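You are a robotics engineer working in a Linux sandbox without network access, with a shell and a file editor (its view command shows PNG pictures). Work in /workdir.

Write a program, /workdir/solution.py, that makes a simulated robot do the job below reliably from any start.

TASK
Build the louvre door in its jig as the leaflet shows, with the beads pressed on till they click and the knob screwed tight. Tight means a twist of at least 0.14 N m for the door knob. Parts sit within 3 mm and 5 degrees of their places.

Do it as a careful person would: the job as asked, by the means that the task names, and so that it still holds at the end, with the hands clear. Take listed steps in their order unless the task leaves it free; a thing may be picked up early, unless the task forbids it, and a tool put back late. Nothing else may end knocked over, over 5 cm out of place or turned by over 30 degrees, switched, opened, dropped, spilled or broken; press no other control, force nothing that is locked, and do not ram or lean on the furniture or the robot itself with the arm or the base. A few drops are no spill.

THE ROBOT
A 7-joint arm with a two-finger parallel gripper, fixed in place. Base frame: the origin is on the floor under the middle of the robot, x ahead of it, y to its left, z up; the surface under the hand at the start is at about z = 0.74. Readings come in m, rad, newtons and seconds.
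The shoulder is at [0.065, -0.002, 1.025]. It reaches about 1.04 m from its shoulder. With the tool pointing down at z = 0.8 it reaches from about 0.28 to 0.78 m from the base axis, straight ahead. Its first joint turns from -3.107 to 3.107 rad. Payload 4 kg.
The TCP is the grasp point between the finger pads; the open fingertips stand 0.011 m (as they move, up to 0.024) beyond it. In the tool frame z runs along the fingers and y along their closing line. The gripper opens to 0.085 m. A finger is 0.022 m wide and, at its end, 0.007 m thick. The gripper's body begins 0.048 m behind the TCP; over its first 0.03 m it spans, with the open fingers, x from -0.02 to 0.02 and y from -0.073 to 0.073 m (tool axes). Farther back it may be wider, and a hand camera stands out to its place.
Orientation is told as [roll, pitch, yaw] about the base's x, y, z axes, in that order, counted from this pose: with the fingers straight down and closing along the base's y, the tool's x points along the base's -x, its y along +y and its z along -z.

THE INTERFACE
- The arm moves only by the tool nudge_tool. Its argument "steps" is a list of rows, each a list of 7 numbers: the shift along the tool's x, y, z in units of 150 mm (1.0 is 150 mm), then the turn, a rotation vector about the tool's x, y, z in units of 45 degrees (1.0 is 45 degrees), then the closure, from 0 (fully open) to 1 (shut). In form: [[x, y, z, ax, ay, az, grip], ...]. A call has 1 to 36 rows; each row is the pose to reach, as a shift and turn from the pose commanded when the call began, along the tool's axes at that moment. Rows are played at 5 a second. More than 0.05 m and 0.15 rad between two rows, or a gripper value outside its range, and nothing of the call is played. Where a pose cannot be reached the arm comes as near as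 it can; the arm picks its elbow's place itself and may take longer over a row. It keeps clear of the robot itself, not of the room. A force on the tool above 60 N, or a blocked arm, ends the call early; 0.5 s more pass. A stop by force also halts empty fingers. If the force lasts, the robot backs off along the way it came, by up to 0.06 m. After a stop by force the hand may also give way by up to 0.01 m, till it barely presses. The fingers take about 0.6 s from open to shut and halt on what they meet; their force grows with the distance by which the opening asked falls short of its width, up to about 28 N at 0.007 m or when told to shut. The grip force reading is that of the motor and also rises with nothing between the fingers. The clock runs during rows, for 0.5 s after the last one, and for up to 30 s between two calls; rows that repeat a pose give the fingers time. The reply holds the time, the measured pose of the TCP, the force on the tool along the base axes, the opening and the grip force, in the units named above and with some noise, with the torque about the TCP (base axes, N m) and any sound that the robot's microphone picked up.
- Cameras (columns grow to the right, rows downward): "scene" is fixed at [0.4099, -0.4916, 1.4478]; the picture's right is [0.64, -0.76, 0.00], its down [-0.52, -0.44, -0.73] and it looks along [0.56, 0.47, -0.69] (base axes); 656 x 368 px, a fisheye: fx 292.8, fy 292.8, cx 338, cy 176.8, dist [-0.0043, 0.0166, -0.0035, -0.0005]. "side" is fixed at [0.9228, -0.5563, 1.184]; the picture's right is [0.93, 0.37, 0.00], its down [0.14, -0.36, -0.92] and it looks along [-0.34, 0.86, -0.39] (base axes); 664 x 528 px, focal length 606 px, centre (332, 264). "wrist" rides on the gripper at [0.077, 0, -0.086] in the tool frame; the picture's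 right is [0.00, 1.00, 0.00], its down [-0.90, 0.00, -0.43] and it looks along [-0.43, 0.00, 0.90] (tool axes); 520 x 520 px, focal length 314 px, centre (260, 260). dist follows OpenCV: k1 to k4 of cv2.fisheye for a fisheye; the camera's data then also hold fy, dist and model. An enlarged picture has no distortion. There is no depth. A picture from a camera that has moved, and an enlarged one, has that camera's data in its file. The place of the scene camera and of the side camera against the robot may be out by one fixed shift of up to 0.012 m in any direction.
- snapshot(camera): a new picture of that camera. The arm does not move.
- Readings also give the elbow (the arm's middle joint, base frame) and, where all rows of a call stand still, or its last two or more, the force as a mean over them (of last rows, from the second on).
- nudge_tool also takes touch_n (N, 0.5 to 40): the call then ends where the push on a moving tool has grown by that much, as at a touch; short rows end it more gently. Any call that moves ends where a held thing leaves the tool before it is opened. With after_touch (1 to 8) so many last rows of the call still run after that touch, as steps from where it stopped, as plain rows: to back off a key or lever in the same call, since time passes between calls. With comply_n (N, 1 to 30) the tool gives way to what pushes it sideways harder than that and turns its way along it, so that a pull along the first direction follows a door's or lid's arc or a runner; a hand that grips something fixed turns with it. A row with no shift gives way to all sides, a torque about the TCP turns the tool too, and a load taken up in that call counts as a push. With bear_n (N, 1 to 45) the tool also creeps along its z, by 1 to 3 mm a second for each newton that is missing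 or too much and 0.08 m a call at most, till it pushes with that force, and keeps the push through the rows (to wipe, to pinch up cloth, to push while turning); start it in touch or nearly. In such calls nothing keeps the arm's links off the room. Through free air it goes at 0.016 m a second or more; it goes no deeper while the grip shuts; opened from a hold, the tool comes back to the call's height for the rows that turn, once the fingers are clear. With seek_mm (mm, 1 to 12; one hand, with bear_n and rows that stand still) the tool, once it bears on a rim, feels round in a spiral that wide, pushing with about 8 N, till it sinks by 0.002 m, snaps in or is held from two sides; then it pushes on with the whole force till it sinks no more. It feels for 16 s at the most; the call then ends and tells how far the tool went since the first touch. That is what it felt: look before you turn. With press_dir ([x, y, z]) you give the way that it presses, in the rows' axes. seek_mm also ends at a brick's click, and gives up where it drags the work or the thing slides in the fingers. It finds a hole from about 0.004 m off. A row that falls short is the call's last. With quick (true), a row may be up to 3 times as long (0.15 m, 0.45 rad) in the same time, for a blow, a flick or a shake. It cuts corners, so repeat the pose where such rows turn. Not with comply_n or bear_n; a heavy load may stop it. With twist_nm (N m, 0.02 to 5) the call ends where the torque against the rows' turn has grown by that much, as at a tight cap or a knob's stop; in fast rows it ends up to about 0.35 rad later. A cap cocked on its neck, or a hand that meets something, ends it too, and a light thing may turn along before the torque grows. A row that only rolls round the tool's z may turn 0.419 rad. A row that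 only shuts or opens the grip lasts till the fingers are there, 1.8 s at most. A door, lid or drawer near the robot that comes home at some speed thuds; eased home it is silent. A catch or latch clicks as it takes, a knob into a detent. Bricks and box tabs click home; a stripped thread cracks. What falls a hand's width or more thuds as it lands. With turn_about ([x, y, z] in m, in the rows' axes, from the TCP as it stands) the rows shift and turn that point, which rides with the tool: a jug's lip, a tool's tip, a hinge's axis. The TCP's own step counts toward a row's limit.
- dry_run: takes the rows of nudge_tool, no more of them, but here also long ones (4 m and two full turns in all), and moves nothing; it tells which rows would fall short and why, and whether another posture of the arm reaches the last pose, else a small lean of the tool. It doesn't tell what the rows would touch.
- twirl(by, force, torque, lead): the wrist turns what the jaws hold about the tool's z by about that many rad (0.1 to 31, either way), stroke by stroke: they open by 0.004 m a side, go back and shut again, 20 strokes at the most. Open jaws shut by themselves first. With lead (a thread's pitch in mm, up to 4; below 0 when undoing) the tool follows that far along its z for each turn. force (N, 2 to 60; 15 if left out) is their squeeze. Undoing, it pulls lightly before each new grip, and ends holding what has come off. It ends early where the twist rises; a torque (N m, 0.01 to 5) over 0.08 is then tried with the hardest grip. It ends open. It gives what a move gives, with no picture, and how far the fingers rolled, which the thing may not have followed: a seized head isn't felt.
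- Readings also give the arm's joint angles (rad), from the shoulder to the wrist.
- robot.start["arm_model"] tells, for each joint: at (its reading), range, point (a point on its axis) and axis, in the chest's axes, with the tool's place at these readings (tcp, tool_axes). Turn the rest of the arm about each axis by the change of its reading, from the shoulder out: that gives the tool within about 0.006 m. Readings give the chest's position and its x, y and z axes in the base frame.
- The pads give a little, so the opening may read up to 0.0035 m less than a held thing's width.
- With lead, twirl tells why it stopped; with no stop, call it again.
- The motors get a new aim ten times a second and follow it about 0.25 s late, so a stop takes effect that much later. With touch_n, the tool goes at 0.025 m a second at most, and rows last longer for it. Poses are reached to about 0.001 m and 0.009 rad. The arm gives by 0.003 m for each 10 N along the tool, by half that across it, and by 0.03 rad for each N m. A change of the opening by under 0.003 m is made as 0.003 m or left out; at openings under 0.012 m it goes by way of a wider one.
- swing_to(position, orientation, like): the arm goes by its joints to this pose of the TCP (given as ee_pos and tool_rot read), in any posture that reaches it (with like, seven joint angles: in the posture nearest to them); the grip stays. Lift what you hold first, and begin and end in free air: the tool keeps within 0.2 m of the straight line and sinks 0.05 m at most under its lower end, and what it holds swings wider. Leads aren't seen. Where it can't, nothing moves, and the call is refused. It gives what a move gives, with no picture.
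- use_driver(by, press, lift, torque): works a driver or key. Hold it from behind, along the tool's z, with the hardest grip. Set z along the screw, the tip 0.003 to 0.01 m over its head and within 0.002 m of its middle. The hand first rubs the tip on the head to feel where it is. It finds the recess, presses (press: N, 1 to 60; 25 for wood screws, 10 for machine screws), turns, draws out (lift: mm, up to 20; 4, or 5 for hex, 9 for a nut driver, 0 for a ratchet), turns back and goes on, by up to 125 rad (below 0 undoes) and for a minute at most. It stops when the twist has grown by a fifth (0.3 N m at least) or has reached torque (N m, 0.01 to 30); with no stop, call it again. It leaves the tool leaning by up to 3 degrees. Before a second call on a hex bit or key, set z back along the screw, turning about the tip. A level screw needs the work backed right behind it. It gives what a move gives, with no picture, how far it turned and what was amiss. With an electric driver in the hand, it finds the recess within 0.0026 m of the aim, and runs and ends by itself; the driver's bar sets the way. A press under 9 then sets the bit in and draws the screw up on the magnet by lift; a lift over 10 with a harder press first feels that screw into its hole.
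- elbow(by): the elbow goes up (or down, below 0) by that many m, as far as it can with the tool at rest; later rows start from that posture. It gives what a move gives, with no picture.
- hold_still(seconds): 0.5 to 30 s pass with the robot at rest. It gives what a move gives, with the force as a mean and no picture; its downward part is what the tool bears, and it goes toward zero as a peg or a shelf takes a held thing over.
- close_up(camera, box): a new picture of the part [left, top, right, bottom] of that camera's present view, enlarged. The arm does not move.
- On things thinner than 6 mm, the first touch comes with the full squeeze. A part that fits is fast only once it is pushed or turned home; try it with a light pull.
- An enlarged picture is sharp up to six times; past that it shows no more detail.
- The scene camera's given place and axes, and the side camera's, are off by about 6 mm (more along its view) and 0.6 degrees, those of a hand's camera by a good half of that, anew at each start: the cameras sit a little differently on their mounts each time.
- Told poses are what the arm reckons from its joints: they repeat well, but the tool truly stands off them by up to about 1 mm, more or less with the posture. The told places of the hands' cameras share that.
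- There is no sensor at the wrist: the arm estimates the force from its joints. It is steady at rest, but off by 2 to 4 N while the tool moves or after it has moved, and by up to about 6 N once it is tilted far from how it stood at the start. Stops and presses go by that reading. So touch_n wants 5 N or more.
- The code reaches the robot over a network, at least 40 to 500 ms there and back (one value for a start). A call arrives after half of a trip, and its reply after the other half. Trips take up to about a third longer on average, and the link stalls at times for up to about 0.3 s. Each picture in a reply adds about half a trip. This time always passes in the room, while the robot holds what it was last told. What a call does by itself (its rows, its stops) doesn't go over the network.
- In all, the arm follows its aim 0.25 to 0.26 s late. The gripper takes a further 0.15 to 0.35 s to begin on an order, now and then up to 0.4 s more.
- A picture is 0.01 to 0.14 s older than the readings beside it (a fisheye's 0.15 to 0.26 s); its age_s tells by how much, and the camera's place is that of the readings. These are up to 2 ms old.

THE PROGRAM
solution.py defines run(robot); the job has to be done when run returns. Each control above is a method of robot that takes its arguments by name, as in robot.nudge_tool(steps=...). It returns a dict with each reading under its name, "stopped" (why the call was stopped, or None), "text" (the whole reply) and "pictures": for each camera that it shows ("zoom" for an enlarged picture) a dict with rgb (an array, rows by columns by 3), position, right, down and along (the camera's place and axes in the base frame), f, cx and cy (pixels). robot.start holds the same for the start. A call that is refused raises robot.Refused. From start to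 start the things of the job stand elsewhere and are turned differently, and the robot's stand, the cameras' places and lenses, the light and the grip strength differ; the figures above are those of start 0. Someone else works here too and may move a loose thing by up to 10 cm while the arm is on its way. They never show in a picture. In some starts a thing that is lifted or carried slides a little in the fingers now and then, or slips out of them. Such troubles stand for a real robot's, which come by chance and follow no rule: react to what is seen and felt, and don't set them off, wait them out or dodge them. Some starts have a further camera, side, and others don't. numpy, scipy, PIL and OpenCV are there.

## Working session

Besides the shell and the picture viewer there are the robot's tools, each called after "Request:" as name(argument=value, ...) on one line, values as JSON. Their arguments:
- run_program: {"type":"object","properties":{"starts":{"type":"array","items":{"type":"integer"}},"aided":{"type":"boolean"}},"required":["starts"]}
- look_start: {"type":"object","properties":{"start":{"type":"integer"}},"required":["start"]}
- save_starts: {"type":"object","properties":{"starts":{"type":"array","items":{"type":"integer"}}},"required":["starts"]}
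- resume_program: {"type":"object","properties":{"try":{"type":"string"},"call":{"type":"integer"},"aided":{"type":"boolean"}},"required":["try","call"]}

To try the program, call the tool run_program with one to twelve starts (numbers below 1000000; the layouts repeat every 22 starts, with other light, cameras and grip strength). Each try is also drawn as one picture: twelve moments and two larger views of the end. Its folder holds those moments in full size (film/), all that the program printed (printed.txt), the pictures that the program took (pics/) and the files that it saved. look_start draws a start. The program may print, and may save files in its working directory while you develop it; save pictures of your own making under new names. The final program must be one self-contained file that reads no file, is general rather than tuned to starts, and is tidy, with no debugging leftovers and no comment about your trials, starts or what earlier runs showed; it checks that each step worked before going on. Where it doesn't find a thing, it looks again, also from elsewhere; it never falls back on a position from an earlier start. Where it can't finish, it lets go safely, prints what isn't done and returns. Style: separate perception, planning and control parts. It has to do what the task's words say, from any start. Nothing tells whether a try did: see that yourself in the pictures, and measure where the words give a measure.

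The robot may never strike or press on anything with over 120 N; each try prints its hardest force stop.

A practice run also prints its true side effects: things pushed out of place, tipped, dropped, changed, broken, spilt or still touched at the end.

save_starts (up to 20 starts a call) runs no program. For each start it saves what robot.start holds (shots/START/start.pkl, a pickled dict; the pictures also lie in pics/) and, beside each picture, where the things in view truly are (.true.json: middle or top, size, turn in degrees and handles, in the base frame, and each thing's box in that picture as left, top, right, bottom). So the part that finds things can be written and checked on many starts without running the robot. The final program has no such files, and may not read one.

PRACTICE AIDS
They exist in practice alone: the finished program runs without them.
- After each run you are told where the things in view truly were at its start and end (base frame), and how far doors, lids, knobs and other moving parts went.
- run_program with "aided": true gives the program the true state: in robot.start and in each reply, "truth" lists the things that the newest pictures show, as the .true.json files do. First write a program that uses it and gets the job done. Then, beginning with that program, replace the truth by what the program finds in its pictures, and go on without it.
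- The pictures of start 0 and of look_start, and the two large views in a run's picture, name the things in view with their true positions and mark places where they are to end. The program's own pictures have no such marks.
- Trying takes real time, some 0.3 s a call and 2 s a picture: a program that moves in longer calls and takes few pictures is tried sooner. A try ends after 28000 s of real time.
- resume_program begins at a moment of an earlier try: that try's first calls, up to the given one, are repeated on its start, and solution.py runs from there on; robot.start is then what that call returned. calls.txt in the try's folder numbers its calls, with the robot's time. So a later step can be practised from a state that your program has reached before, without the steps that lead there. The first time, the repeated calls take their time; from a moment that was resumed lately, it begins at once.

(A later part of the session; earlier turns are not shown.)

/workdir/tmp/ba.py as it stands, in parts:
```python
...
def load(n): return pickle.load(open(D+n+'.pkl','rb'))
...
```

```bash
cd /workdir; grep -v "chest\|elbow:" runs/007_start1/printed.txt | cut -c1-400
```

```text
[ 485. -150.  960.] ee [0.1 0.4 0.1] [1.9, 1.0, -1.4] [-0.122, 0.419, 0.318, 1.628, -0.145, 1.117, -1.087] 3.3
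[ 485. -150.  860.] ee [-0.1 -0.1 -0.4] cam [-0.98 -0.92 -0.06] rot [ 4.5 -1.5  4.1] [1.3, 1.3, -1.4] [-0.15, 0.559, 0.286, 1.775, -0.208, 0.838, -1.031] 4.7
[ 485. -150.  860.] ee [-0.2 -0.1  0.2] cam [-0.84 -0.93  0.13] rot [ 4.3 -1.9  3.9] [1.4, 1.2, -1.7] [-0.148, 0.557, 0.288, 1.777, -0.208, 0.838, -1.031] 6.2
[ 485. -150.  860.] ee [-0.2 -0.1  0.2] cam [-0.84 -0.92  0.14] rot [ 4.4 -1.9  3.9] [1.3, 1.2, -1.8] [-0.148, 0.557, 0.288, 1.777, -0.208, 0.838, -1.031] 8.4
[ 485.  -149.8  860. ] ee [-0.3 -0.3  0.2] cam [-0.83 -1.13  0.13] rot [ 4.3 -1.9  3.9] [1.4, 1.2, -1.8] [-0.148, 0.557, 0.288, 1.777, -0.208, 0.838, -1.031] 9.9
[ 485.  -149.6  860. ] ee [-0.3 -0.5  0.2] cam [-0.83 -1.33  0.13] rot [ 4.3 -1.9  3.9] [1.4, 1.2, -1.8] [-0.148, 0.557, 0.288, 1.777, -0.208, 0.838, -1.031] 11.4
[ 485.  -149.4  860. ] ee [0.6 0.1 0.3] cam [-0.08 -0.85 -0.08] rot [ 4.1 -1.2  3.6] [1.5, 1.2, -1.9] [-0.147, 0.557, 0.288, 1.775, -0.208, 0.838, -1.035] 12.9
[ 485.  -149.2  860. ] ee [ 0.5 -0.1  0.3] cam [-0.06 -1.04  0.02] rot [ 4.2 -1.4  3.6] [1.5, 1.2, -1.9] [-0.147, 0.557, 0.288, 1.775, -0.208, 0.838, -1.035] 14.4
[ 485. -149.  860.] ee [0.  0.3 0.2] cam [-0.54 -0.95 -0.08] rot [ 4.1 -1.5  3.6] [1.6, 0.6, -2.3] [-0.147, 0.555, 0.288, 1.778, -0.208, 0.836, -1.035] 15.9
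[ 485.  -148.5  860. ] ee [ 0.1 -0.5 -0.1] cam [-0.56 -1.44 -0.18] rot [ 4.2 -1.3  3.6] [1.4, 0.8, -2.3] [-0.147, 0.557, 0.288, 1.777, -0.208, 0.838, -1.035] 17.4
[ 485.  -148.7  860. ] ee [ 0.1 -0.3  0. ] cam [-0.56 -1.25 -0.28] rot [ 4.1 -1.3  3.6] [1.4, 0.8, -2.3] [-0.147, 0.557, 0.288, 1.777, -0.208, 0.838, -1.035] 18.9
[ 485.  -148.9  860. ] ee [0.1 0.  0. ] cam [-0.56 -1.05 -0.28] rot [ 4.1 -1.3  3.6] [1.4, 0.8, -2.2] [-0.147, 0.557, 0.288, 1.777, -0.208, 0.838, -1.035] 20.5
[ 485.  -149.1  860. ] ee [0.1 0.2 0. ] cam [-0.56 -0.84 -0.18] rot [ 4.2 -1.4  3.6] [1.4, 0.8, -2.2] [-0.147, 0.557, 0.288, 1.777, -0.208, 0.838, -1.035] 22.0
[ 485.  -149.3  860. ] ee [0.1 0.4 0. ] cam [-0.57 -0.64 -0.28] rot [ 4.2 -1.3  3.6] [1.4, 0.8, -2.3] [-0.147, 0.557, 0.288, 1.777, -0.208, 0.838, -1.035] 23.5
[ 485.  -149.5  860. ] ee [0.1 0.6 0. ] cam [-0.56 -0.44 -0.18] rot [ 4.2 -1.4  3.6] [1.3, 0.8, -2.3] [-0.147, 0.557, 0.288, 1.777, -0.208, 0.838, -1.035] 25.1
[ 485. -150.  860.] ee [0.2 0.1 0. ] cam [-0.59 -0.45 -0.18] rot [ 4.1 -1.1  3.6] [1.5, 1.6, -1.5] [-0.148, 0.557, 0.288, 1.777, -0.208, 0.838, -1.033] 26.6
[ 485.2 -150.   860. ] ee [0.  0.4 0.1] cam [-0.66 -0.55 -0.08] rot [ 4.1 -1.4  3.6] [1.5, 1.4, -1.5] [-0.148, 0.557, 0.288, 1.777, -0.208, 0.838, -1.033] 28.1
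[ 485.4 -150.   860. ] ee [-0.2  0.4  0.1] cam [-0.97 -0.55 -0.08] rot [ 4.1 -1.3  3.6] [1.4, 1.5, -1.5] [-0.148, 0.557, 0.288, 1.777, -0.208, 0.838, -1.033] 29.6
[ 485.6 -150.   860. ] ee [ 0.2 -0.5  0.1] cam [-0.47 -1.24  0.02] rot [ 4.2 -1.5  3.8] [1.8, 1.8, -1.1] [-0.148, 0.559, 0.288, 1.773, -0.208, 0.84, -1.033] 31.1
[ 485.8 -150.   860. ] ee [ 0.  -0.4  0.1] cam [-0.65 -1.25  0.12] rot [ 4.1 -1.7  3.8] [1.8, 1.8, -1.1] [-0.148, 0.559, 0.288, 1.773, -0.208, 0.84, -1.033] 32.6
[ 486. -150.  860.] ee [-0.2 -0.4  0.1] cam [-0.87 -1.25  0.12] rot [ 4.1 -1.6  3.9] [1.8, 1.8, -1.1] [-0.148, 0.559, 0.288, 1.773, -0.208, 0.84, -1.033] 34.1
[ 486.5 -150.   860. ] ee [-0.1  0.5  0.1] cam [-0.68 -0.51  0.25] rot [ 4.6 -1.3  3.7] [1.3, 1.9, -1.2] [-0.147, 0.559, 0.288, 1.772, -0.208, 0.84, -1.035] 35.6
[ 486.3 -150.   860. ] ee [0.  0.4 0.1] cam [-0.46 -0.51  0.35] rot [ 4.6 -1.5  3.7] [1.4, 1.9, -1.2] [-0.147, 0.559, 0.288, 1.772, -0.208, 0.84, -1.035] 37.1
[ 486.1 -150.   860. ] ee [0.2 0.4 0.1] cam [-0.26 -0.51  0.35] rot [ 4.6 -1.5  3.7] [1.4, 1.9, -1.2] [-0.147, 0.559, 0.288, 1.772, -0.208, 0.84, -1.035] 38.6
[ 485.9 -150.   860. ] ee [0.4 0.4 0.1] cam [-0.06 -0.51  0.35] rot [ 4.6 -1.4  3.7] [1.3, 2.0, -1.2] [-0.147, 0.559, 0.288, 1.772, -0.208, 0.84, -1.035] 40.2
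[ 485.7 -150.   860. ] ee [-0.2 -0.2  0. ] cam [-0.51 -1.16  0.11] rot [ 4.  -1.9  3.5] [1.1, 2.0, -0.8] [-0.148, 0.559, 0.288, 1.773, -0.208, 0.84, -1.031] 41.7
[ 485.5 -150.   860. ] ee [ 0.1 -0.2  0.1] cam [-0.23 -1.17 -0.  ] rot [ 3.9 -1.7  3.6] [1.1, 1.9, -0.7] [-0.148, 0.559, 0.288, 1.773, -0.208, 0.84, -1.033] 43.2
[ 485. -150.  860.] ee [0.  0.5 0.1] cam [-0.53 -0.45  0.22] rot [ 4.1 -1.6  3.5] [0.8, 1.9, -0.5] [-0.147, 0.557, 0.288, 1.777, -0.208, 0.838, -1.033] 44.7
[ 485. -150.  856.] ee [0.1 0.4 0.2] cam [-0.4  -0.23  0.13] rot [ 4.3 -1.3  4. ] [0.5, 2.6, 0.1] [-0.148, 0.564, 0.286, 1.78, -0.211, 0.829, -1.031] 46.6
[ 485. -150.  852.] ee [0.6 0.  0.7] cam [-0.13 -0.47  0.5 ] rot [ 3.9 -1.6  3.6] [-0.3, 1.7, -0.1] [-0.15, 0.571, 0.284, 1.782, -0.213, 0.819, -1.028] 48.6
[ 485. -150.  848.] ee [-0.2  0.2 -0.1] cam [-0.96 -0.66  0.11] rot [ 4.  -1.5  3.8] [-0.1, 1.4, -0.8] [-0.152, 0.578, 0.281, 1.791, -0.216, 0.805, -1.025] 50.5
[ 485. -150.  844.] ee [-0.2  0.2  0.5] cam [-0.67 -0.55  0.41] rot [ 4.  -1.1  3.5] [-0.2, 2.1, -2.1] [-0.154, 0.583, 0.279, 1.792, -0.22, 0.796, -1.023] 52.5
[ 485. -150.  840.] ee [0.2 0.4 0.4] cam [-0.36 -0.75  0.22] rot [ 4.1 -1.5  3.7] [0.7, 1.2, -1.4] [-0.155, 0.59, 0.278, 1.796, -0.223, 0.785, -1.019] 54.4
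[ 485. -150.  836.] ee [ 0.3  0.1 -0.1] cam [-0.59 -0.85 -0.18] rot [ 4.1 -1.   3.6] [1.0, 1.2, -0.6] [-0.157, 0.599, 0.276, 1.799, -0.225, 0.775, -1.018] 56.3
[ 485. -150.  832.] ee [-0.3  0.2 -0.3] cam [-0.69 -0.53 -0.37] rot [ 4.3 -1.3  4. ] [0.1, 1.0, -1.3] [-0.159, 0.606, 0.272, 1.805, -0.229, 0.763, -1.014] 58.2
[ 485. -150.  828.] ee [ 0.1  0.2 -0.6] cam [-0.31 -0.87 -0.31] rot [ 3.8 -1.8  3.4] [-0.4, 1.5, -0.4] [-0.161, 0.614, 0.271, 1.808, -0.232, 0.752, -1.012] 60.1
[ 485. -150.  828.] ee [ 0.2  0.2 -0.3] cam [-0.3  -0.88 -0.31] rot [ 3.8 -1.9  2.4] [-0.4, 1.4, -0.3] [-0.161, 0.613, 0.271, 1.808, -0.232, 0.752, -1.012] 61.6
[ 485. -150.  828.] ee [ 0.2  0.2 -0.3] cam [-0.29 -0.88 -0.21] rot [ 3.8 -2.   1.4] [-0.4, 1.5, -0.3] [-0.161, 0.613, 0.271, 1.808, -0.232, 0.752, -1.012] 63.1
[ 485. -150.  828.] ee [ 0.2  0.2 -0.3] cam [-0.29 -0.87 -0.31] rot [ 3.8 -2.   0.4] [-0.4, 1.4, -0.3] [-0.161, 0.613, 0.271, 1.808, -0.232, 0.752, -1.012] 64.6
[ 485. -150.  828.] ee [ 0.2  0.2 -0.3] cam [-0.29 -0.87 -0.31] rot [ 3.8 -2.  -0.6] [-0.4, 1.5, -0.3] [-0.161, 0.613, 0.271, 1.808, -0.232, 0.752, -1.012] 66.1
[ 485. -150.  828.] ee [ 0.2  0.2 -0.3] cam [-0.29 -0.87 -0.31] rot [ 3.8 -2.  -2.6] [-0.4, 1.4, -0.3] [-0.161, 0.613, 0.271, 1.808, -0.232, 0.752, -1.012] 67.7
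[ 485. -150.  828.] ee [ 0.2  0.2 -0.3] cam [-0.29 -0.87 -0.31] rot [ 3.8 -2.  -4.6] [-0.4, 1.5, -0.4] [-0.161, 0.613, 0.271, 1.808, -0.232, 0.752, -1.012] 69.2
[ 485. -150.  828.] ee [ 0.2  0.2 -0.3] cam [-0.29 -0.87 -0.31] rot [ 3.8 -2.  -2.6] [-0.4, 1.5, -0.3] [-0.161, 0.613, 0.271, 1.808, -0.232, 0.752, -1.012] 70.7
[ 485. -150.  828.] ee [ 0.2  0.2 -0.3] cam [-0.29 -0.87 -0.21] rot [ 3.8 -2.  -0.6] [-0.4, 1.5, -0.3] [-0.161, 0.613, 0.271, 1.808, -0.232, 0.752, -1.012] 72.2
[ 485. -150.  828.] ee [ 0.2  0.2 -0.3] cam [-0.29 -0.88 -0.21] rot [ 3.8 -2.   1.4] [-0.4, 1.4, -0.3] [-0.161, 0.613, 0.271, 1.808, -0.232, 0.752, -1.012] 73.7
[ 485. -150.  828.] ee [ 0.2  0.2 -0.3] cam [-0.29 -0.88 -0.31] rot [ 3.8 -2.   3.4] [-0.4, 1.5, -0.4] [-0.161, 0.613, 0.271, 1.808, -0.232, 0.752, -1.012] 75.2
touch
go [ 0.485 -0.15   0.77 ] err [0.1 0.1 8.9] [ 0.003  -0.002   0.0032] stopped in row 19: the force on the tool changed by as much as was asked; the commanded pose now lies on the row's line, as far along as the tool got [1.7, 1.5, -0.7] 0.0 [-0.183, 0.705, 0.241, 1.841, -0.271, 0.628, -0.979]
clock: 80.4
ee_pos: [0.4851, -0.1499, 0.7789]
tool_rot: [-0.002, -0.003, 1.574]
force: [1.7, 1.5, -0.7]
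moment: [-0.29, 0.15, 0.0]
finger_gap: 0.0
gripper_force: 34.1
joint angles: [-0.183, 0.705, 0.241, 1.841, -0.271, 0.628, -0.979]
joints allow a turn about the tool's z of: [2.793, -5.236]
stopped in row 19: the force on the tool changed by as much as was asked; the commanded pose now lies on the row's line, as far along as the tool got
clock: 82.2
ee_pos: [0.4852, -0.1499, 0.779]
tool_rot: [-0.002, -0.003, 1.574]
force: [1.7, 1.5, -1.3]
mean force: [1.74, 1.41, -1.25]
moment: [-0.29, 0.14, -0.01]
finger_gap: 0.0
gripper_force: 34.5
joint angles: [-0.183, 0.705, 0.239, 1.841, -0.271, 0.627, -0.979]
clock: 83.7
ee_pos: [0.4852, -0.1499, 0.779]
tool_rot: [-0.002, -0.003, 1.574]
force: [1.8, 1.4, -1.3]
mean force: [1.79, 1.48, -1.33]
moment: [-0.28, 0.15, -0.01]
finger_gap: 0.0
gripper_force: 33.7
joint angles: [-0.183, 0.705, 0.239, 1.841, -0.271, 0.627, -0.979]
joints allow a turn about the tool's z of: [2.793, -5.236]
[0.4852, -0.1499, 0.7789] [1.3, 1.7, 1.1] [1.24, 1.71, 0.93]
[0.4852, -0.1499, 0.7789] [0.8, 1.9, 3.1] [0.71, 1.94, 3.2]
[0.4852, -0.1499, 0.7789] [0.1, 2.2, 5.3] [0.15, 2.2, 5.21]
[0.4852, -0.1499, 0.7789] [-0.4, 2.4, 7.3] [-0.46, 2.4, 7.35]
[0.4849, -0.1498, 0.7849] [0.3, 0.5, -3.0] [0.42, 0.66, -2.77]
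clock: 94.6
ee_pos: [0.4858, -0.1498, 0.7791]
tool_rot: [-0.004, -0.002, 1.574]
force: [-5.0, 2.4, 16.7]
mean force: [-4.04, 2.08, 13.46]
moment: [-0.22, 0.14, 0.01]
finger_gap: 0.0
gripper_force: 34.3
joint angles: [-0.18, 0.707, 0.243, 1.84, -0.272, 0.625, -0.977]
joints allow a turn about the tool's z of: [2.793, -5.236]
[0.4858, -0.1498, 0.7791] [-5.0, 2.4, 16.7] [-4.94, 2.39, 16.67]
[0.485, -0.1503, 0.8002] [-0.1, 2.3, -3.0] [-0.2, 2.2, -2.39]
{'stopped': None, 'text': 'would fall short: row 1, 2 (row 1: joint 4 at its end (1 is at the shoulder); short by 0.009 m and 0.0 rad; no clear posture reaches the last pose from here)', 'would fall short': 'row 1, 2 (row 1: joint 4 at its end (1 is at the shoulder); short by 0.009 m and 0.0 rad; no clear posture reaches the last pose from here)', 'truth': [{'name': 'knob stile', 'centre': [0.487,
{'stopped': None, 'text': 'every row is in reach', 'every row is in reach': '', 'truth': [{'name': 'knob stile', 'centre': [0.487, 0.099, 0.761], 'size': [0.336, 0.044, 0.042], 'yaw': -4.0, 'tilt': 0, 'foot_top_z': [0.74, 0.782]}, {'name': 'plain stile', 'centre': [0.508, 0.179, 0.755], 'size': [0.336, 0.044, 0.03], 'yaw': -2.0, 'tilt': 0, 'foot_top_z': [0.74, 0.77]}, {'name': 'door rail', 'centre
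clock: 101.8
ee_pos: [0.7604, -0.1496, 0.8942]
tool_rot: [-0.012, -0.003, 1.567]
force: [-1.9, 0.5, 2.3]
moment: [-0.14, -0.29, 0.06]
finger_gap: 0.0
gripper_force: 34.1
joint angles: [-0.211, 1.311, 0.298, 0.024, -0.302, 1.798, -1.358]
out of reach, approached as far as the arm can: row 7 (row 7: joint 4 at its end (1 is at the shoulder); short by 0.043 m and 0.0 rad)
joints allow a turn about the tool's z of: [1.745, -4.363]
clock: 103.3
ee_pos: [0.76, -0.1495, 0.8938]
tool_rot: [-0.01, -0.002, 1.567]
force: [-1.6, 0.5, 1.8]
mean force: [-1.74, 0.57, 1.96]
moment: [-0.13, -0.25, 0.06]
finger_gap: 0.0
gripper_force: 34.3
joint angles: [-0.209, 1.311, 0.298, 0.024, -0.3, 1.798, -1.358]
joints allow a turn about the tool's z of: [1.745, -4.363]
```

```bash
cd /workdir && ls && ls runs shots tmp dev && cat dev/lib0.py && cat solution.py | head -80
```

```text
dev
pics
runs
shots
solution.py
start0
tmp
dev:
lib0.py

runs:
003_start0
004_start0
005_start1
006_start1
007_start1

shots:
0
1
10
11
12
13
14
15
16
17
18
19
2
20
21
22
23
24
25
3
4
44
45
5
6
7
8
9

tmp:
a.png
b.png
ba.py
c.png
knob.png
mont.py
o2.py
o3.py
ortho.py
plain.png
pm.py
import numpy as np, cv2, time, pickle
from scipy.spatial.transform import Rotation as Rot
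np.set_printoptions(precision=4,suppress=True,linewidth=170)
R0=np.diag([-1.,1,-1])
def rpy(R): return Rot.from_matrix(R@R0).as_euler('xyz')
def mat(r): return Rot.from_euler('xyz',r).as_matrix()@R0
def Rz(d): return Rot.from_euler('z',d,degrees=True).as_matrix()
def Ry(d): return Rot.from_euler('y',d,degrees=True).as_matrix()
def Rx(d): return Rot.from_euler('x',d,degrees=True).as_matrix()
CAM=np.array([0.077,0,-0.086])
class A:
    def __init__(s,robot):
        s.r=robot; s.last=robot.start
        s.p=np.array(s.last['ee_pos']); s.R=mat(s.last['tool_rot']); s.g=0.; s.n=0; s.log=[]
    def rows(s,p,R,g=None,step=0.045,n=None):
        d=s.R.T@(np.array(p)-s.p); rv=Rot.from_matrix(s.R.T@R).as_rotvec()
        n=n or max(1,int(np.ceil(max(np.linalg.norm(d)/step,np.linalg.norm(rv)/0.14))))
        g=s.g if g is None else g
        return [[*map(float,d*k/n/0.15),*map(float,rv*k/n/(np.pi/4)),float(g)] for k in range(1,n+1)]
    def go(s,p,R=None,g=None,step=0.045,hold=1,quiet=False,**kw):
        R=s.R if R is None else R
        rows=s.rows(p,R,g,step)
        rows=rows+[rows[-1]]*hold
        r=s.r.nudge_tool(steps=rows[:36],**kw); s.last=r
        if g is not None: s.g=g
        e=np.array(r['ee_pos'])-p
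        if r['stopped'] or np.linalg.norm(e)>0.004:
            s.p=np.array(r['ee_pos']); s.R=mat(r['tool_rot'])
        else: s.p=np.array(p,float); s.R=R
        if not quiet: print('go',np.round(p,4),'err',np.round(e*1000,1),np.round(Rot.from_matrix(mat(r['tool_rot'])@R.T).as_rotvec(),4),r['stopped'],r['force'],r['finger_gap'],r['joint angles'])
        return r
    def pic(s,name,box=None,cam='wrist'):
        if box is None: r=s.r.snapshot(camera=cam); p=r['pictures'][cam]
        else: r=s.r.close_up(camera=cam,box=[int(b) for b in box]); p=r['pictures']['zoom']
        p=dict(p); p['ee_pos']=s.last['ee_pos']; p['tool_rot']=s.last['tool_rot']; p['q']=s.last['joint angles']; p['gap']=s.last['finger_gap']
        pickle.dump(p,open(name+'.pkl','wb'))
        return p
    def look(s,target,dist,yaw,pitch,hold=5):
        R=Rz(yaw)@Ry(pitch)@R0
        al=R@np.array([-0.4315,0,0.9022])
        c=np.array(target)-dist*al
        return s.go(c-R@CAM,R,hold=hold)
import numpy as np, cv2, time, pickle
from scipy.spatial.transform import Rotation as Rot
np.set_printoptions(precision=4,suppress=True,linewidth=170)
R0=np.diag([-1.,1,-1])
def rpy(R): return Rot.from_matrix(R@R0).as_euler('xyz')
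def mat(r): return Rot.from_euler('xyz',r).as_matrix()@R0
def Rz(d): return Rot.from_euler('z',d,degrees=True).as_matrix()
def Ry(d): return Rot.from_euler('y',d,degrees=True).as_matrix()
def Rx(d): return Rot.from_euler('x',d,degrees=True).as_matrix()
CAM=np.array([0.077,0,-0.086])
class A:
    def __init__(s,robot):
        s.r=robot; s.last=robot.start
        s.p=np.array(s.last['ee_pos']); s.R=mat(s.last['tool_rot']); s.g=0.; s.n=0; s.log=[]
    def rows(s,p,R,g=None,step=0.045,n=None):
        d=s.R.T@(np.array(p)-s.p); rv=Rot.from_matrix(s.R.T@R).as_rotvec()
        n=n or max(1,int(np.ceil(max(np.linalg.norm(d)/step,np.linalg.norm(rv)/0.14))))
        g=s.g if g is None else g
        return [[*map(float,d*k/n/0.15),*map(float,rv*k/n/(np.pi/4)),float(g)] for k in range(1,n+1)]
    def go(s,p,R=None,g=None,step=0.045,hold=1,quiet=False,**kw):
        R=s.R if R is None else R
        rows=s.rows(p,R,g,step)
        rows=rows+[rows[-1]]*hold
        r=s.r.nudge_tool(steps=rows[:36],**kw); s.last=r
        if g is not None: s.g=g
        e=np.array(r['ee_pos'])-p
        if r['stopped'] or np.linalg.norm(e)>0.004:
            s.p=np.array(r['ee_pos']); s.R=mat(r['tool_rot'])
        else: s.p=np.array(p,float); s.R=R
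        if not quiet: print('go',np.round(p,4),'err',np.round(e*1000,1),np.round(Rot.from_matrix(mat(r['tool_rot'])@R.T).as_rotvec(),4),r['stopped'],r['force'],r['finger_gap'],r['joint angles'])
        return r
    def pic(s,name,box=None,cam='wrist'):
        if box is None: r=s.r.snapshot(camera=cam); p=r['pictures'][cam]
        else: r=s.r.close_up(camera=cam,box=[int(b) for b in box]); p=r['pictures']['zoom']
        p=dict(p); p['ee_pos']=s.last['ee_pos']; p['tool_rot']=s.last['tool_rot']; p['q']=s.last['joint angles']; p['gap']=s.last['finger_gap']
        pickle.dump(p,open(name+'.pkl','wb'))
        return p
    def look(s,target,dist,yaw,pitch,hold=5):
        R=Rz(yaw)@Ry(pitch)@R0
        al=R@np.array([-0.4315,0,0.9022])
        c=np.array(target)-dist*al
        return s.go(c-R@CAM,R,hold=hold)
def run(robot):
    a=A(robot)
    Rc=np.array([[0,1,0],[-0.9026,0,-0.4305],[-0.4305,0,0.9026]]).T; C=np.array([0.0767,0,-0.086])
    def hand():
        p=robot.snapshot(camera='wrist')['pictures']['wrist']; R=Rot.from_matrix(np.c_[p['right'],p['down'],p['along']]@Rc.T).as_matrix()
        return p['position']-R@C,R
    def mv(p,R=None,pic=False,**kw):
        r=a.go(p,R,quiet=True,**kw); s='%s ee %s'%(np.round(np.array(p)*1000,1),np.round((np.array(r['ee_pos'])-p)*1000,1))
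        if pic:
            hp,hR=hand(); s+=' cam %s rot %s'%(np.round((hp-p)*1000,2),np.round(Rot.from_matrix(hR@a.R.T).as_rotvec()*1000,1))
        print(s,r['force'],r['joint angles'],r['clock']); return r
    P=np.array([0.485,-0.15,0.86])
    mv(P+[0,0,0.1],Rz(90)@R0,g=1)
    mv(P,pic=True,hold=0); mv(P,pic=True,hold=0); mv(P,pic=True,hold=3)
    for d in (0.2,0.4,0.6,0.8,1.0,1.5,1.3,1.1,0.9,0.7,0.5,0): mv(P+[0,d/1000,0],pic=True,hold=0)
    for d in (0.2,0.4,0.6,0.8,1.0,1.5,1.3,1.1,0.9,0.7,0.5,0): mv(P+[d/1000,0,0],pic=True,hold=0)
    for d in range(1,9): mv(P+[0,0,-d*0.004],pic=True,hold=0,step=0.002)
    for d in (1,2,3,4,6,8,6,4,2,0): mv(P+[0,0,-0.032],Rz(90+d*0.0573)@R0,pic=True,hold=0)
    print('touch')
    r=a.go([0.485,-0.15,0.77],step=0.003,touch_n=5); print(r['text'])
    print(robot.hold_still(seconds=1)['text'])
    r=robot.nudge_tool(steps=[[0,0,0,0,0,0,1]]*3); print(r['text'])
    for k in range(4):
        r=robot.nudge_tool(steps=[[0,0,0.001/0.15,0,0,0,1]]*3); print(r['ee_pos'],r['force'],r.get('mean force'))
    r=robot.nudge_tool(steps=[[0,0,-0.01/0.15,0,0,0,1]]*3); print(r['ee_pos'],r['force'],r.get('mean force'))
    r=robot.nudge_tool(steps=[[0,0,0,0,0,0,1]]*15,bear_n=15); print(r['text'])
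    r=robot.nudge_tool(steps=[[0,0,0,0,0,0,1]]*3); print(r['ee_pos'],r['force'],r.get('mean force'))
    r=robot.nudge_tool(steps=[[0,0,-0.03/0.15,0,0,0,1]]*3); print(r['ee_pos'],r['force'],r.get('mean force'))
    print(robot.dry_run(steps=[[0,-2,0,0,0,0,1],[0,-4,0,0,0,0,1]]))
    print(robot.dry_run(steps=[[0,0,-0.5,0,0,0,1]]))
    r=robot.nudge_tool(steps=[[0,-0.3*k,-0.1*k,0,0,0,1] for k in range(1,12)]); print(r['text'],r['stopped'])
    r=robot.nudge_tool(steps=[[0,0,0,0,0,0,1]]*3); print(r['text'])
```

View /workdir/start0/pics/000_side.png

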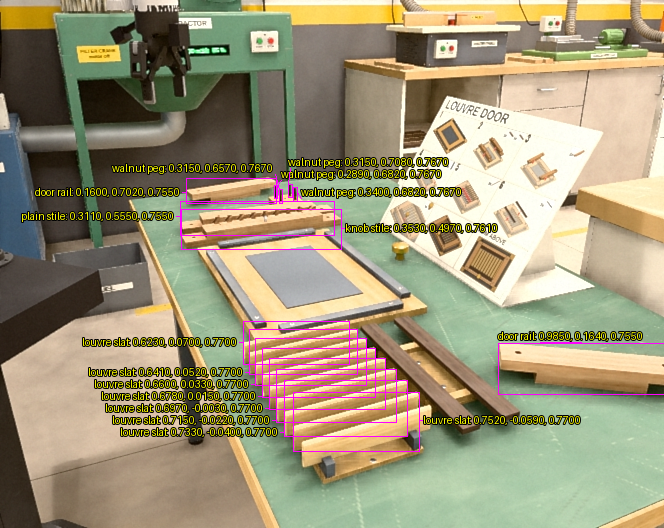

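```bash
cd /workdir && ls shots/0 shots/0/pics && python3 -c "
import json
d=json.load(open('shots/1/pics/000_side.true.json')) if __import__('os').path.exists('shots/1/pics/000_side.true.json') else None
print(json.dumps(d)[:1500])
"; python3 - <<'E'
import json,glob,numpy as np,pickle
for s in range(22):
    T={}
    for f in sorted(glob.glob(f'/workdir/shots/{s}/pics/*.true.json')):
        d=json.load(open(f))
        if isinstance(d,dict): d=d.get('things',d.get('truth'))
        for t in d:
            p=t.get('middle',t.get('top'))
            T[(t['name'],round(p[0],3),round(p[1],3))]=t
    st=pickle.load(open(f'/workdir/shots/{s}/start.pkl','rb'))
    print(s,np.round(st['ee_pos'],3),list(st['pictures']),'|',' '.join(f"{k[0].split()[-1] if 'stile' not in k[0] else k[0][:1]+'st'}({k[1]:.2f},{k[2]:.2f},{t.get('turn',t.get('turn_deg',0)):.0f})" for k,t in T.items() if 'slat' not in k[0] and 'peg' not in k[0]))
E
```

```text
shots/0:
pics
start.pkl

shots/0/pics:
000_scene.json
000_scene.png
000_scene.true.json
000_side.json
000_side.png
000_side.true.json
000_wrist.json
000_wrist.png
000_wrist.true.json
{"time_s": 0.0, "things": [{"name": "knob stile", "centre": [0.487, 0.099, 0.761], "size": [0.336, 0.044, 0.042], "yaw": -4.0, "tilt": 0, "foot_top_z": [0.74, 0.782], "box": [144, 195, 313, 244]}, {"name": "plain stile", "centre": [0.508, 0.179, 0.755], "size": [0.336, 0.044, 0.03], "yaw": -2.0, "tilt": 0, "foot_top_z": [0.74, 0.77], "box": [143, 181, 302, 227]}, {"name": "door rail", "centre": [0.664, -0.518, 0.755], "size": [0.042, 0.22, 0.03], "yaw": -173.0, "tilt": 0, "foot_top_z": [0.74, 0.77], "box": [460, 296, 617, 389]}, {"name": "door rail", "centre": [0.521, 0.35, 0.755], "size": [0.042, 0.22, 0.03], "yaw": -84.0, "tilt": 0, "foot_top_z": [0.74, 0.77], "box":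 [153, 159, 248, 191]}, {"name": "walnut peg", "centre": [0.587, 0.278, 0.767], "size": [0.008, 0.008, 0.042], "yaw": 180.0, "tilt": 0, "foot_top_z": [0.746, 0.788], "box": [238, 166, 243, 180]}, {"name": "walnut peg", "centre": [0.587, 0.242, 0.767], "size": [0.008, 0.008, 0.042], "yaw": 180.0, "tilt": 0, "foot_top_z": [0.746, 0.788], "box": [245, 171, 249, 185]}, {"name": "walnut peg", "centre": [0.623, 0.278, 0.767], "size": [0.008, 0.008, 0.042], "yaw": 180.0, "tilt": 0, "foot_top_z": [0.746, 0.788], "box": [253, 164, 257, 177]}, {"name": "walnut peg", "centre": [0.623, 0.242, 0.767], "size": [0.008, 0.008, 0.042], "yaw": 180.0, "tilt": 0, "foot_top_z": [0.746, 0.788], "box": [260, 168, 264, 182]}, {"name": "louvre slat", "centre": [0.39, -0.391, 0.77], "size": [0.006, 0.147, 0.03], "yaw": -90.0, "tilt": 0, Traceback (most recent call last):
  File "<stdin>", line 9, in <module>
TypeError: 'NoneType' object is not subscriptable
```

```bash
cd /workdir && cat tmp/pm.py tmp/mont.py tmp/ba.py tmp/ortho.py; ls runs/004_start0 runs/005_start1 runs/006_start1 | head -220 | tr '\n' ' '
```

```text
import sys,pickle,cv2,numpy as np
out,cols,W,d=sys.argv[1],int(sys.argv[2]),int(sys.argv[3]),sys.argv[4]
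ims=[]
for n in sys.argv[5:]:
    flip=n.endswith('~'); n=n.rstrip('~')
    i=pickle.load(open(f'{d}/{n}.pkl','rb'))['rgb'][:,:,::-1]
    if flip: i=i[::-1,::-1]
    h,w=i.shape[:2]; i=i[:,(w-h)//2:(w-h)//2+h] if w>h else i; i=cv2.resize(np.ascontiguousarray(i),(W,W),interpolation=cv2.INTER_CUBIC)
    cv2.putText(i,n,(3,14),0,0.5,(0,255,255),1); ims.append(i)
while len(ims)%cols: ims.append(0*ims[0])
cv2.imwrite(out,np.vstack([np.hstack(ims[k:k+cols]) for k in range(0,len(ims),cols)]))
import sys, cv2, numpy as np
def mont(files, cols, out, w=None):
    ims=[cv2.imread(f) for f in files]
    W=w or max(i.shape[1] for i in ims)
    ims=[cv2.resize(i,(W,int(i.shape[0]*W/i.shape[1])),interpolation=cv2.INTER_AREA) for i in ims]
    H=max(i.shape[0] for i in ims)
    rows=(len(ims)+cols-1)//cols
    o=np.zeros((rows*H,cols*W,3),np.uint8)
    for k,i in enumerate(ims):
        cv2.putText(i,files[k].replace('/pics','')[-28:],(3,14),0,0.45,(0,255,255),1)
        o[(k//cols)*H:(k//cols)*H+i.shape[0],(k%cols)*W:(k%cols)*W+W]=i
    cv2.imwrite(out,o)
if __name__=='__main__':
    mont(sys.argv[4:],int(sys.argv[2]),sys.argv[1],int(sys.argv[3]) or None)
import pickle,numpy as np,glob,cv2
np.set_printoptions(precision=3,suppress=True,linewidth=150)
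from scipy.spatial.transform import Rotation as Rot
from scipy.optimize import least_squares
mat=lambda r:Rot.from_euler('xyz',r).as_matrix()@np.diag([-1,1,-1])
D='runs/005_start1/'
def load(n): return pickle.load(open(D+n+'.pkl','rb'))
Rc=np.array([[0,1,0],[-0.9026,0,-0.4305],[-0.4305,0,0.9026]]).T; C=np.array([0.0767,0,-0.086])
def pose(p,x=np.zeros(6),src='cam'):
    if src=='cam':
        R=Rot.from_matrix(np.c_[p['right'],p['down'],p['along']]).as_matrix(); t=p['position']
    else:
        Rt=mat(p['tool_rot']); R=Rot.from_matrix(Rt@Rc).as_matrix(); t=p['ee_pos']+Rt@C
    return R@Rot.from_rotvec(x[3:6]).as_matrix(), t+R@x[:3]
def proj(p,P,x=np.zeros(6),src='cam'):
    R,t=pose(p,x,src); c=(np.atleast_2d(P)-t)@R
    return np.c_[p['f']*c[:,0]/c[:,2]+p['cx'],p['f']*c[:,1]/c[:,2]+p['cy']]
def back(p,uv,z,x=np.zeros(6),src='cam'):
    R,t=pose(p,x,src); d=R@np.array([(uv[0]-p['cx'])/p['f'],(uv[1]-p['cy'])/p['f'],1]); return t+d*(z-t[2])/d[2]
if __name__=='__main__':
    p=load('j3'); k=520/500
    S=np.array([back(p,np.array(uv)*k,0.762) for uv in [(137,128),(378,129),(102,163),(411,163),(103,303),(411,303)]])
    c=S[2:6].mean(0); S=np.r_[S,[2*c-S[0],2*c-S[1]]]; print(S,c)
    obs=[];tiles=[]
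    for j in range(8):
        for i in range(4):
            p=load(f'j{j}_{i}'); g=p['rgb'].astype(float).mean(2)
            for s,uv in enumerate(proj(p,S)):
                if min(uv)<35 or max(uv)>485: continue
                u,v=map(int,uv); w=p['rgb'][v-32:v+33,u-32:u+33]; gg=g[v-32:v+33,u-32:u+33].astype(np.float32)
                if np.median(gg)<60: continue
                r=p['f']*0.0032/np.linalg.norm(S[s]-p['position'])
                cl=cv2.morphologyEx(gg,cv2.MORPH_CLOSE,np.ones((5,5)))
                b=cv2.GaussianBlur(cl,(0,0),r*0.6)-cv2.GaussianBlur(cl,(0,0),r*1.1)
                b*= (w[:,:,2].astype(float)>w[:,:,0]*0.9)
                y,x=np.unravel_index(np.argmax(b),b.shape)
                yy,xx=np.mgrid[:65,:65]
                for it in range(3):
                    d=np.hypot(xx-x,yy-y); bg=np.median(cl[(d>r*1.25)&(d<r*1.6)]); fg=np.median(cl[d<r*.7])
                    wt=np.clip((cl-bg)/(fg-bg+1e-6)*2-0.5,0,1)*(d<r*1.4); x=(wt*xx).sum()/wt.sum(); y=(wt*yy).sum()/wt.sum()
                if fg-bg<25: continue
                obs.append((p,s,np.array([u-32+x+0.5,v-32+y+0.5])))
                t=cv2.resize(w[:,:,::-1],(130,130)); cv2.circle(t,(int(x*2+1),int(y*2+1)),int(r*2),(0,0,255),1); tiles.append(t)
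    while len(tiles)%12: tiles.append(tiles[0]*0)
    cv2.imwrite('tmp/a.png',np.vstack([np.hstack(tiles[k:k+12]) for k in range(0,len(tiles),12)]))
    for src in ('cam','ee'):
      for nf in (0,1):
        def res(x):
            P=x[7:].reshape(-1,3); o=[]
            for p,s,uv in obs:
                q=dict(p); q['f']=p['f']*(1+nf*x[6])
                o.append((proj(q,P[s],x[:6],src)[0]-uv)/p['f']*360)
            return np.r_[np.concatenate(o),x[6]]
        r=least_squares(res,np.r_[np.zeros(7),S.ravel()],loss='soft_l1',f_scale=0.3,x_scale=0.001)
        print(src,r.x[:7]*1000,'rms',np.sqrt(np.mean(r.fun**2)),np.median(abs(r.fun))); P=r.x[7:].reshape(-1,3); print(P.mean(0)*1000); print((P-P.mean(0))*1000)
import sys; sys.path.insert(0,'tmp')
from ba import *
X=np.array([-0.864,2.629,-1.913,-1.463,3.785,-2.998])/1000
def ortho(ps,O,U,V,ur,vr,res=0.1,x=X,grid=5):
    us=np.arange(ur[0],ur[1],res);vs=np.arange(vr[1],vr[0],-res)
    uu,vv=np.meshgrid(us,vs); P=np.array(O)+(uu[...,None]*np.array(U)+vv[...,None]*np.array(V))/1000
    out=np.zeros(uu.shape+(3,),np.uint8)
    for p in ps:
        uv=proj(p,P.reshape(-1,3),x).reshape(uu.shape+(2,)).astype(np.float32)-0.5
        im=cv2.remap(np.ascontiguousarray(p['rgb'][:,:,::-1]),uv[...,0],uv[...,1],cv2.INTER_CUBIC)
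        ok=(uv.min(2)>1)&(uv.max(2)<518); out[ok]=im[ok]
    for u in range(int(np.ceil(ur[0]/grid))*grid,int(ur[1]),grid):
        c=int(round((u-ur[0])/res)); out[::4,c]=(255,255,0)
        if u%(2*grid)==0: cv2.putText(out,str(u),(c+2,12),0,0.4,(255,255,255),1)
    for v in range(int(np.ceil(vr[0]/grid))*grid+grid,int(vr[1]),grid):
        c=int(round((vr[1]-v)/res)); out[c,::4]=(255,255,0)
        if v%(2*grid)==0: cv2.putText(out,str(v),(2,c-2),0,0.4,(255,255,255),1)
    return out
def darkblob(p,P,x=X,r=0.004):
    uv=proj(p,P,x)[0]; R=p['f']*r/np.linalg.norm(P-p['position']); w=int(R*2.5)
    u,v=map(int,uv)
    if min(u,v)<w or max(u,v)>519-w: return None
    g=p['rgb'][v-w:v+w+1,u-w:u+w+1,0].astype(float); bg=np.median(g)
    m=(g<bg*0.72).astype(np.uint8); n,l,st,ce=cv2.connectedComponentsWithStats(m)
    if n<2: return None
    k=1+np.argmin(np.linalg.norm(ce[1:]-w,axis=1)+1000*(st[1:,4]<R*R))
    return ce[k]+[u-w+.5,v-w+.5],np.sqrt(st[k,4]/np.pi)/R*r
if __name__=='__main__':
    for name,c,yaw,sg in (('knob',(0.487,0.099-0.001),-4,1),('plain',(0.508,0.179-0.001),-2,-1)):
        Rz=Rot.from_euler('z',yaw,degrees=True).as_matrix(); H=[]
        for loc,r in (((-0.147,0,0.755),.004),((0.147,0,0.755),.004),((-0.095,0.009*sg,0.77),.0025),((0.095,0.009*sg,0.77),.0025)):
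            P=Rz@np.array(loc)+[*c,0]; ob=[]
            for k in range(8,13):
                for i in range(3):
                    p=load(f's{k}_{i}'); b=darkblob(p,P,r=r)
                    if b: ob.append((p,b[0],b[1]))
            f=least_squares(lambda Q:np.concatenate([(proj(p,Q,X)[0]-uv)/3 for p,uv,_ in ob]),P,loss='cauchy',f_scale=0.3,x_scale=1e-3)
            print(name,len(ob),f.x*1000,np.median(abs(f.fun)),[round(o[2]*2000,1) for o in ob]); H.append(f.x)
        H=np.array(H); c=(H[0]+H[1])/2; d=H[1]-H[0]; a=np.arctan2(d[1],d[0]); Rz=Rot.from_euler('z',a).as_matrix(); print(c,np.degrees(a),(H-c)@Rz*1000)
        ztop=H[2:,2].mean()
        O=[c[0],c[1],ztop]
        k=12 if name=='knob' else 8
        a1=ortho([load(f's{k}_{i}') for i in (0,2,1)],O,Rz[:,0],Rz[:,1],(-175,15),(-30,30))
        a2=ortho([load(f's{k}_{i}') for i in (0,2,1)],O,Rz[:,0],Rz[:,1],(-15,175),(-30,30))
        k=9 if name=='knob' else 11
        a3=ortho([load(f's{k}_{i}') for i in (0,2,1)],O+Rz[:,1]*0.022*sg,Rz[:,0],[0,0,1],(-15,175),(-35,15))
        cv2.imwrite(f'tmp/{name}.png',np.vstack([a1,a2,a3]))
runs/004_start0: bead.pkl bead0.pkl calls.txt film film.png jig.pkl jig0.pkl jig1.pkl jig2.pkl jig3.pkl leaf.pkl leaf0.pkl leaf1.pkl leaf2.pkl leaf3.pkl leaf4.pkl leaf5.pkl peg.pkl peg0.pkl pics printed.txt rail.pkl slat.pkl slata.pkl slata0.pkl slatb.pkl slatb0.pkl solution.py st.pkl st0.pkl st1.pkl sta.pkl sta0.pkl sta1.pkl sta2.pkl stb.pkl stb0.pkl stb1.pkl stb2.pkl stc.pkl  runs/005_start1: bead1.pkl bead2.pkl calls.txt film film.png j0.pkl j0_0.pkl j0_1.pkl j0_2.pkl j0_3.pkl j1.pkl j1_0.pkl j1_1.pkl j1_2.pkl j1_3.pkl j2.pkl j2_0.pkl j2_1.pkl j2_2.pkl j2_3.pkl j3.pkl j3_0.pkl j3_1.pkl j3_2.pkl j3_3.pkl j4.pkl j4_0.pkl j4_1.pkl j4_2.pkl j4_3.pkl j5.pkl j5_0.pkl j5_1.pkl j5_2.pkl j5_3.pkl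 j6.pkl j6_0.pkl j6_1.pkl j6_2.pkl j6_3.pkl j7.pkl j7_0.pkl j7_1.pkl j7_2.pkl j7_3.pkl peg.pkl peg0.pkl peg2.pkl peg20.pkl pics printed.txt rail.pkl rail2.pkl s10.pkl s10_0.pkl s10_1.pkl s10_2.pkl s11.pkl s11_0.pkl s11_1.pkl s11_2.pkl s12.pkl s12_0.pkl s12_1.pkl s12_2.pkl s8.pkl s8_0.pkl s8_1.pkl s8_2.pkl s9.pkl s9_0.pkl s9_1.pkl s9_2.pkl slat.pkl slat1.pkl slat2.pkl slat20.pkl solution.py  runs/006_start1: b0.pkl b1.pkl b10.pkl b11.pkl b12.pkl b2.pkl b3.pkl b4.pkl b5.pkl b6.pkl b7.pkl b8.pkl b9.pkl calls.txt film film.png g0.pkl g12.pkl g18.pkl g30.pkl g44.pkl g6.pkl g60.pkl g85.pkl gs.pkl gw0.pkl gw12.pkl gw18.pkl gw30.pkl gw44.pkl gw6.pkl gw60.pkl gw85.pkl k0.pkl k1.pkl k2.pkl k3.pkl k4.pkl k5.pkl k6.pkl pics printed.txt sl0.pkl sl1.pkl sl2.pkl sl3.pkl sl3a.pkl sl3b.pkl sl4.pkl sl5.pkl sl6.pkl sl7.pkl sl8.pkl solution.py 
```

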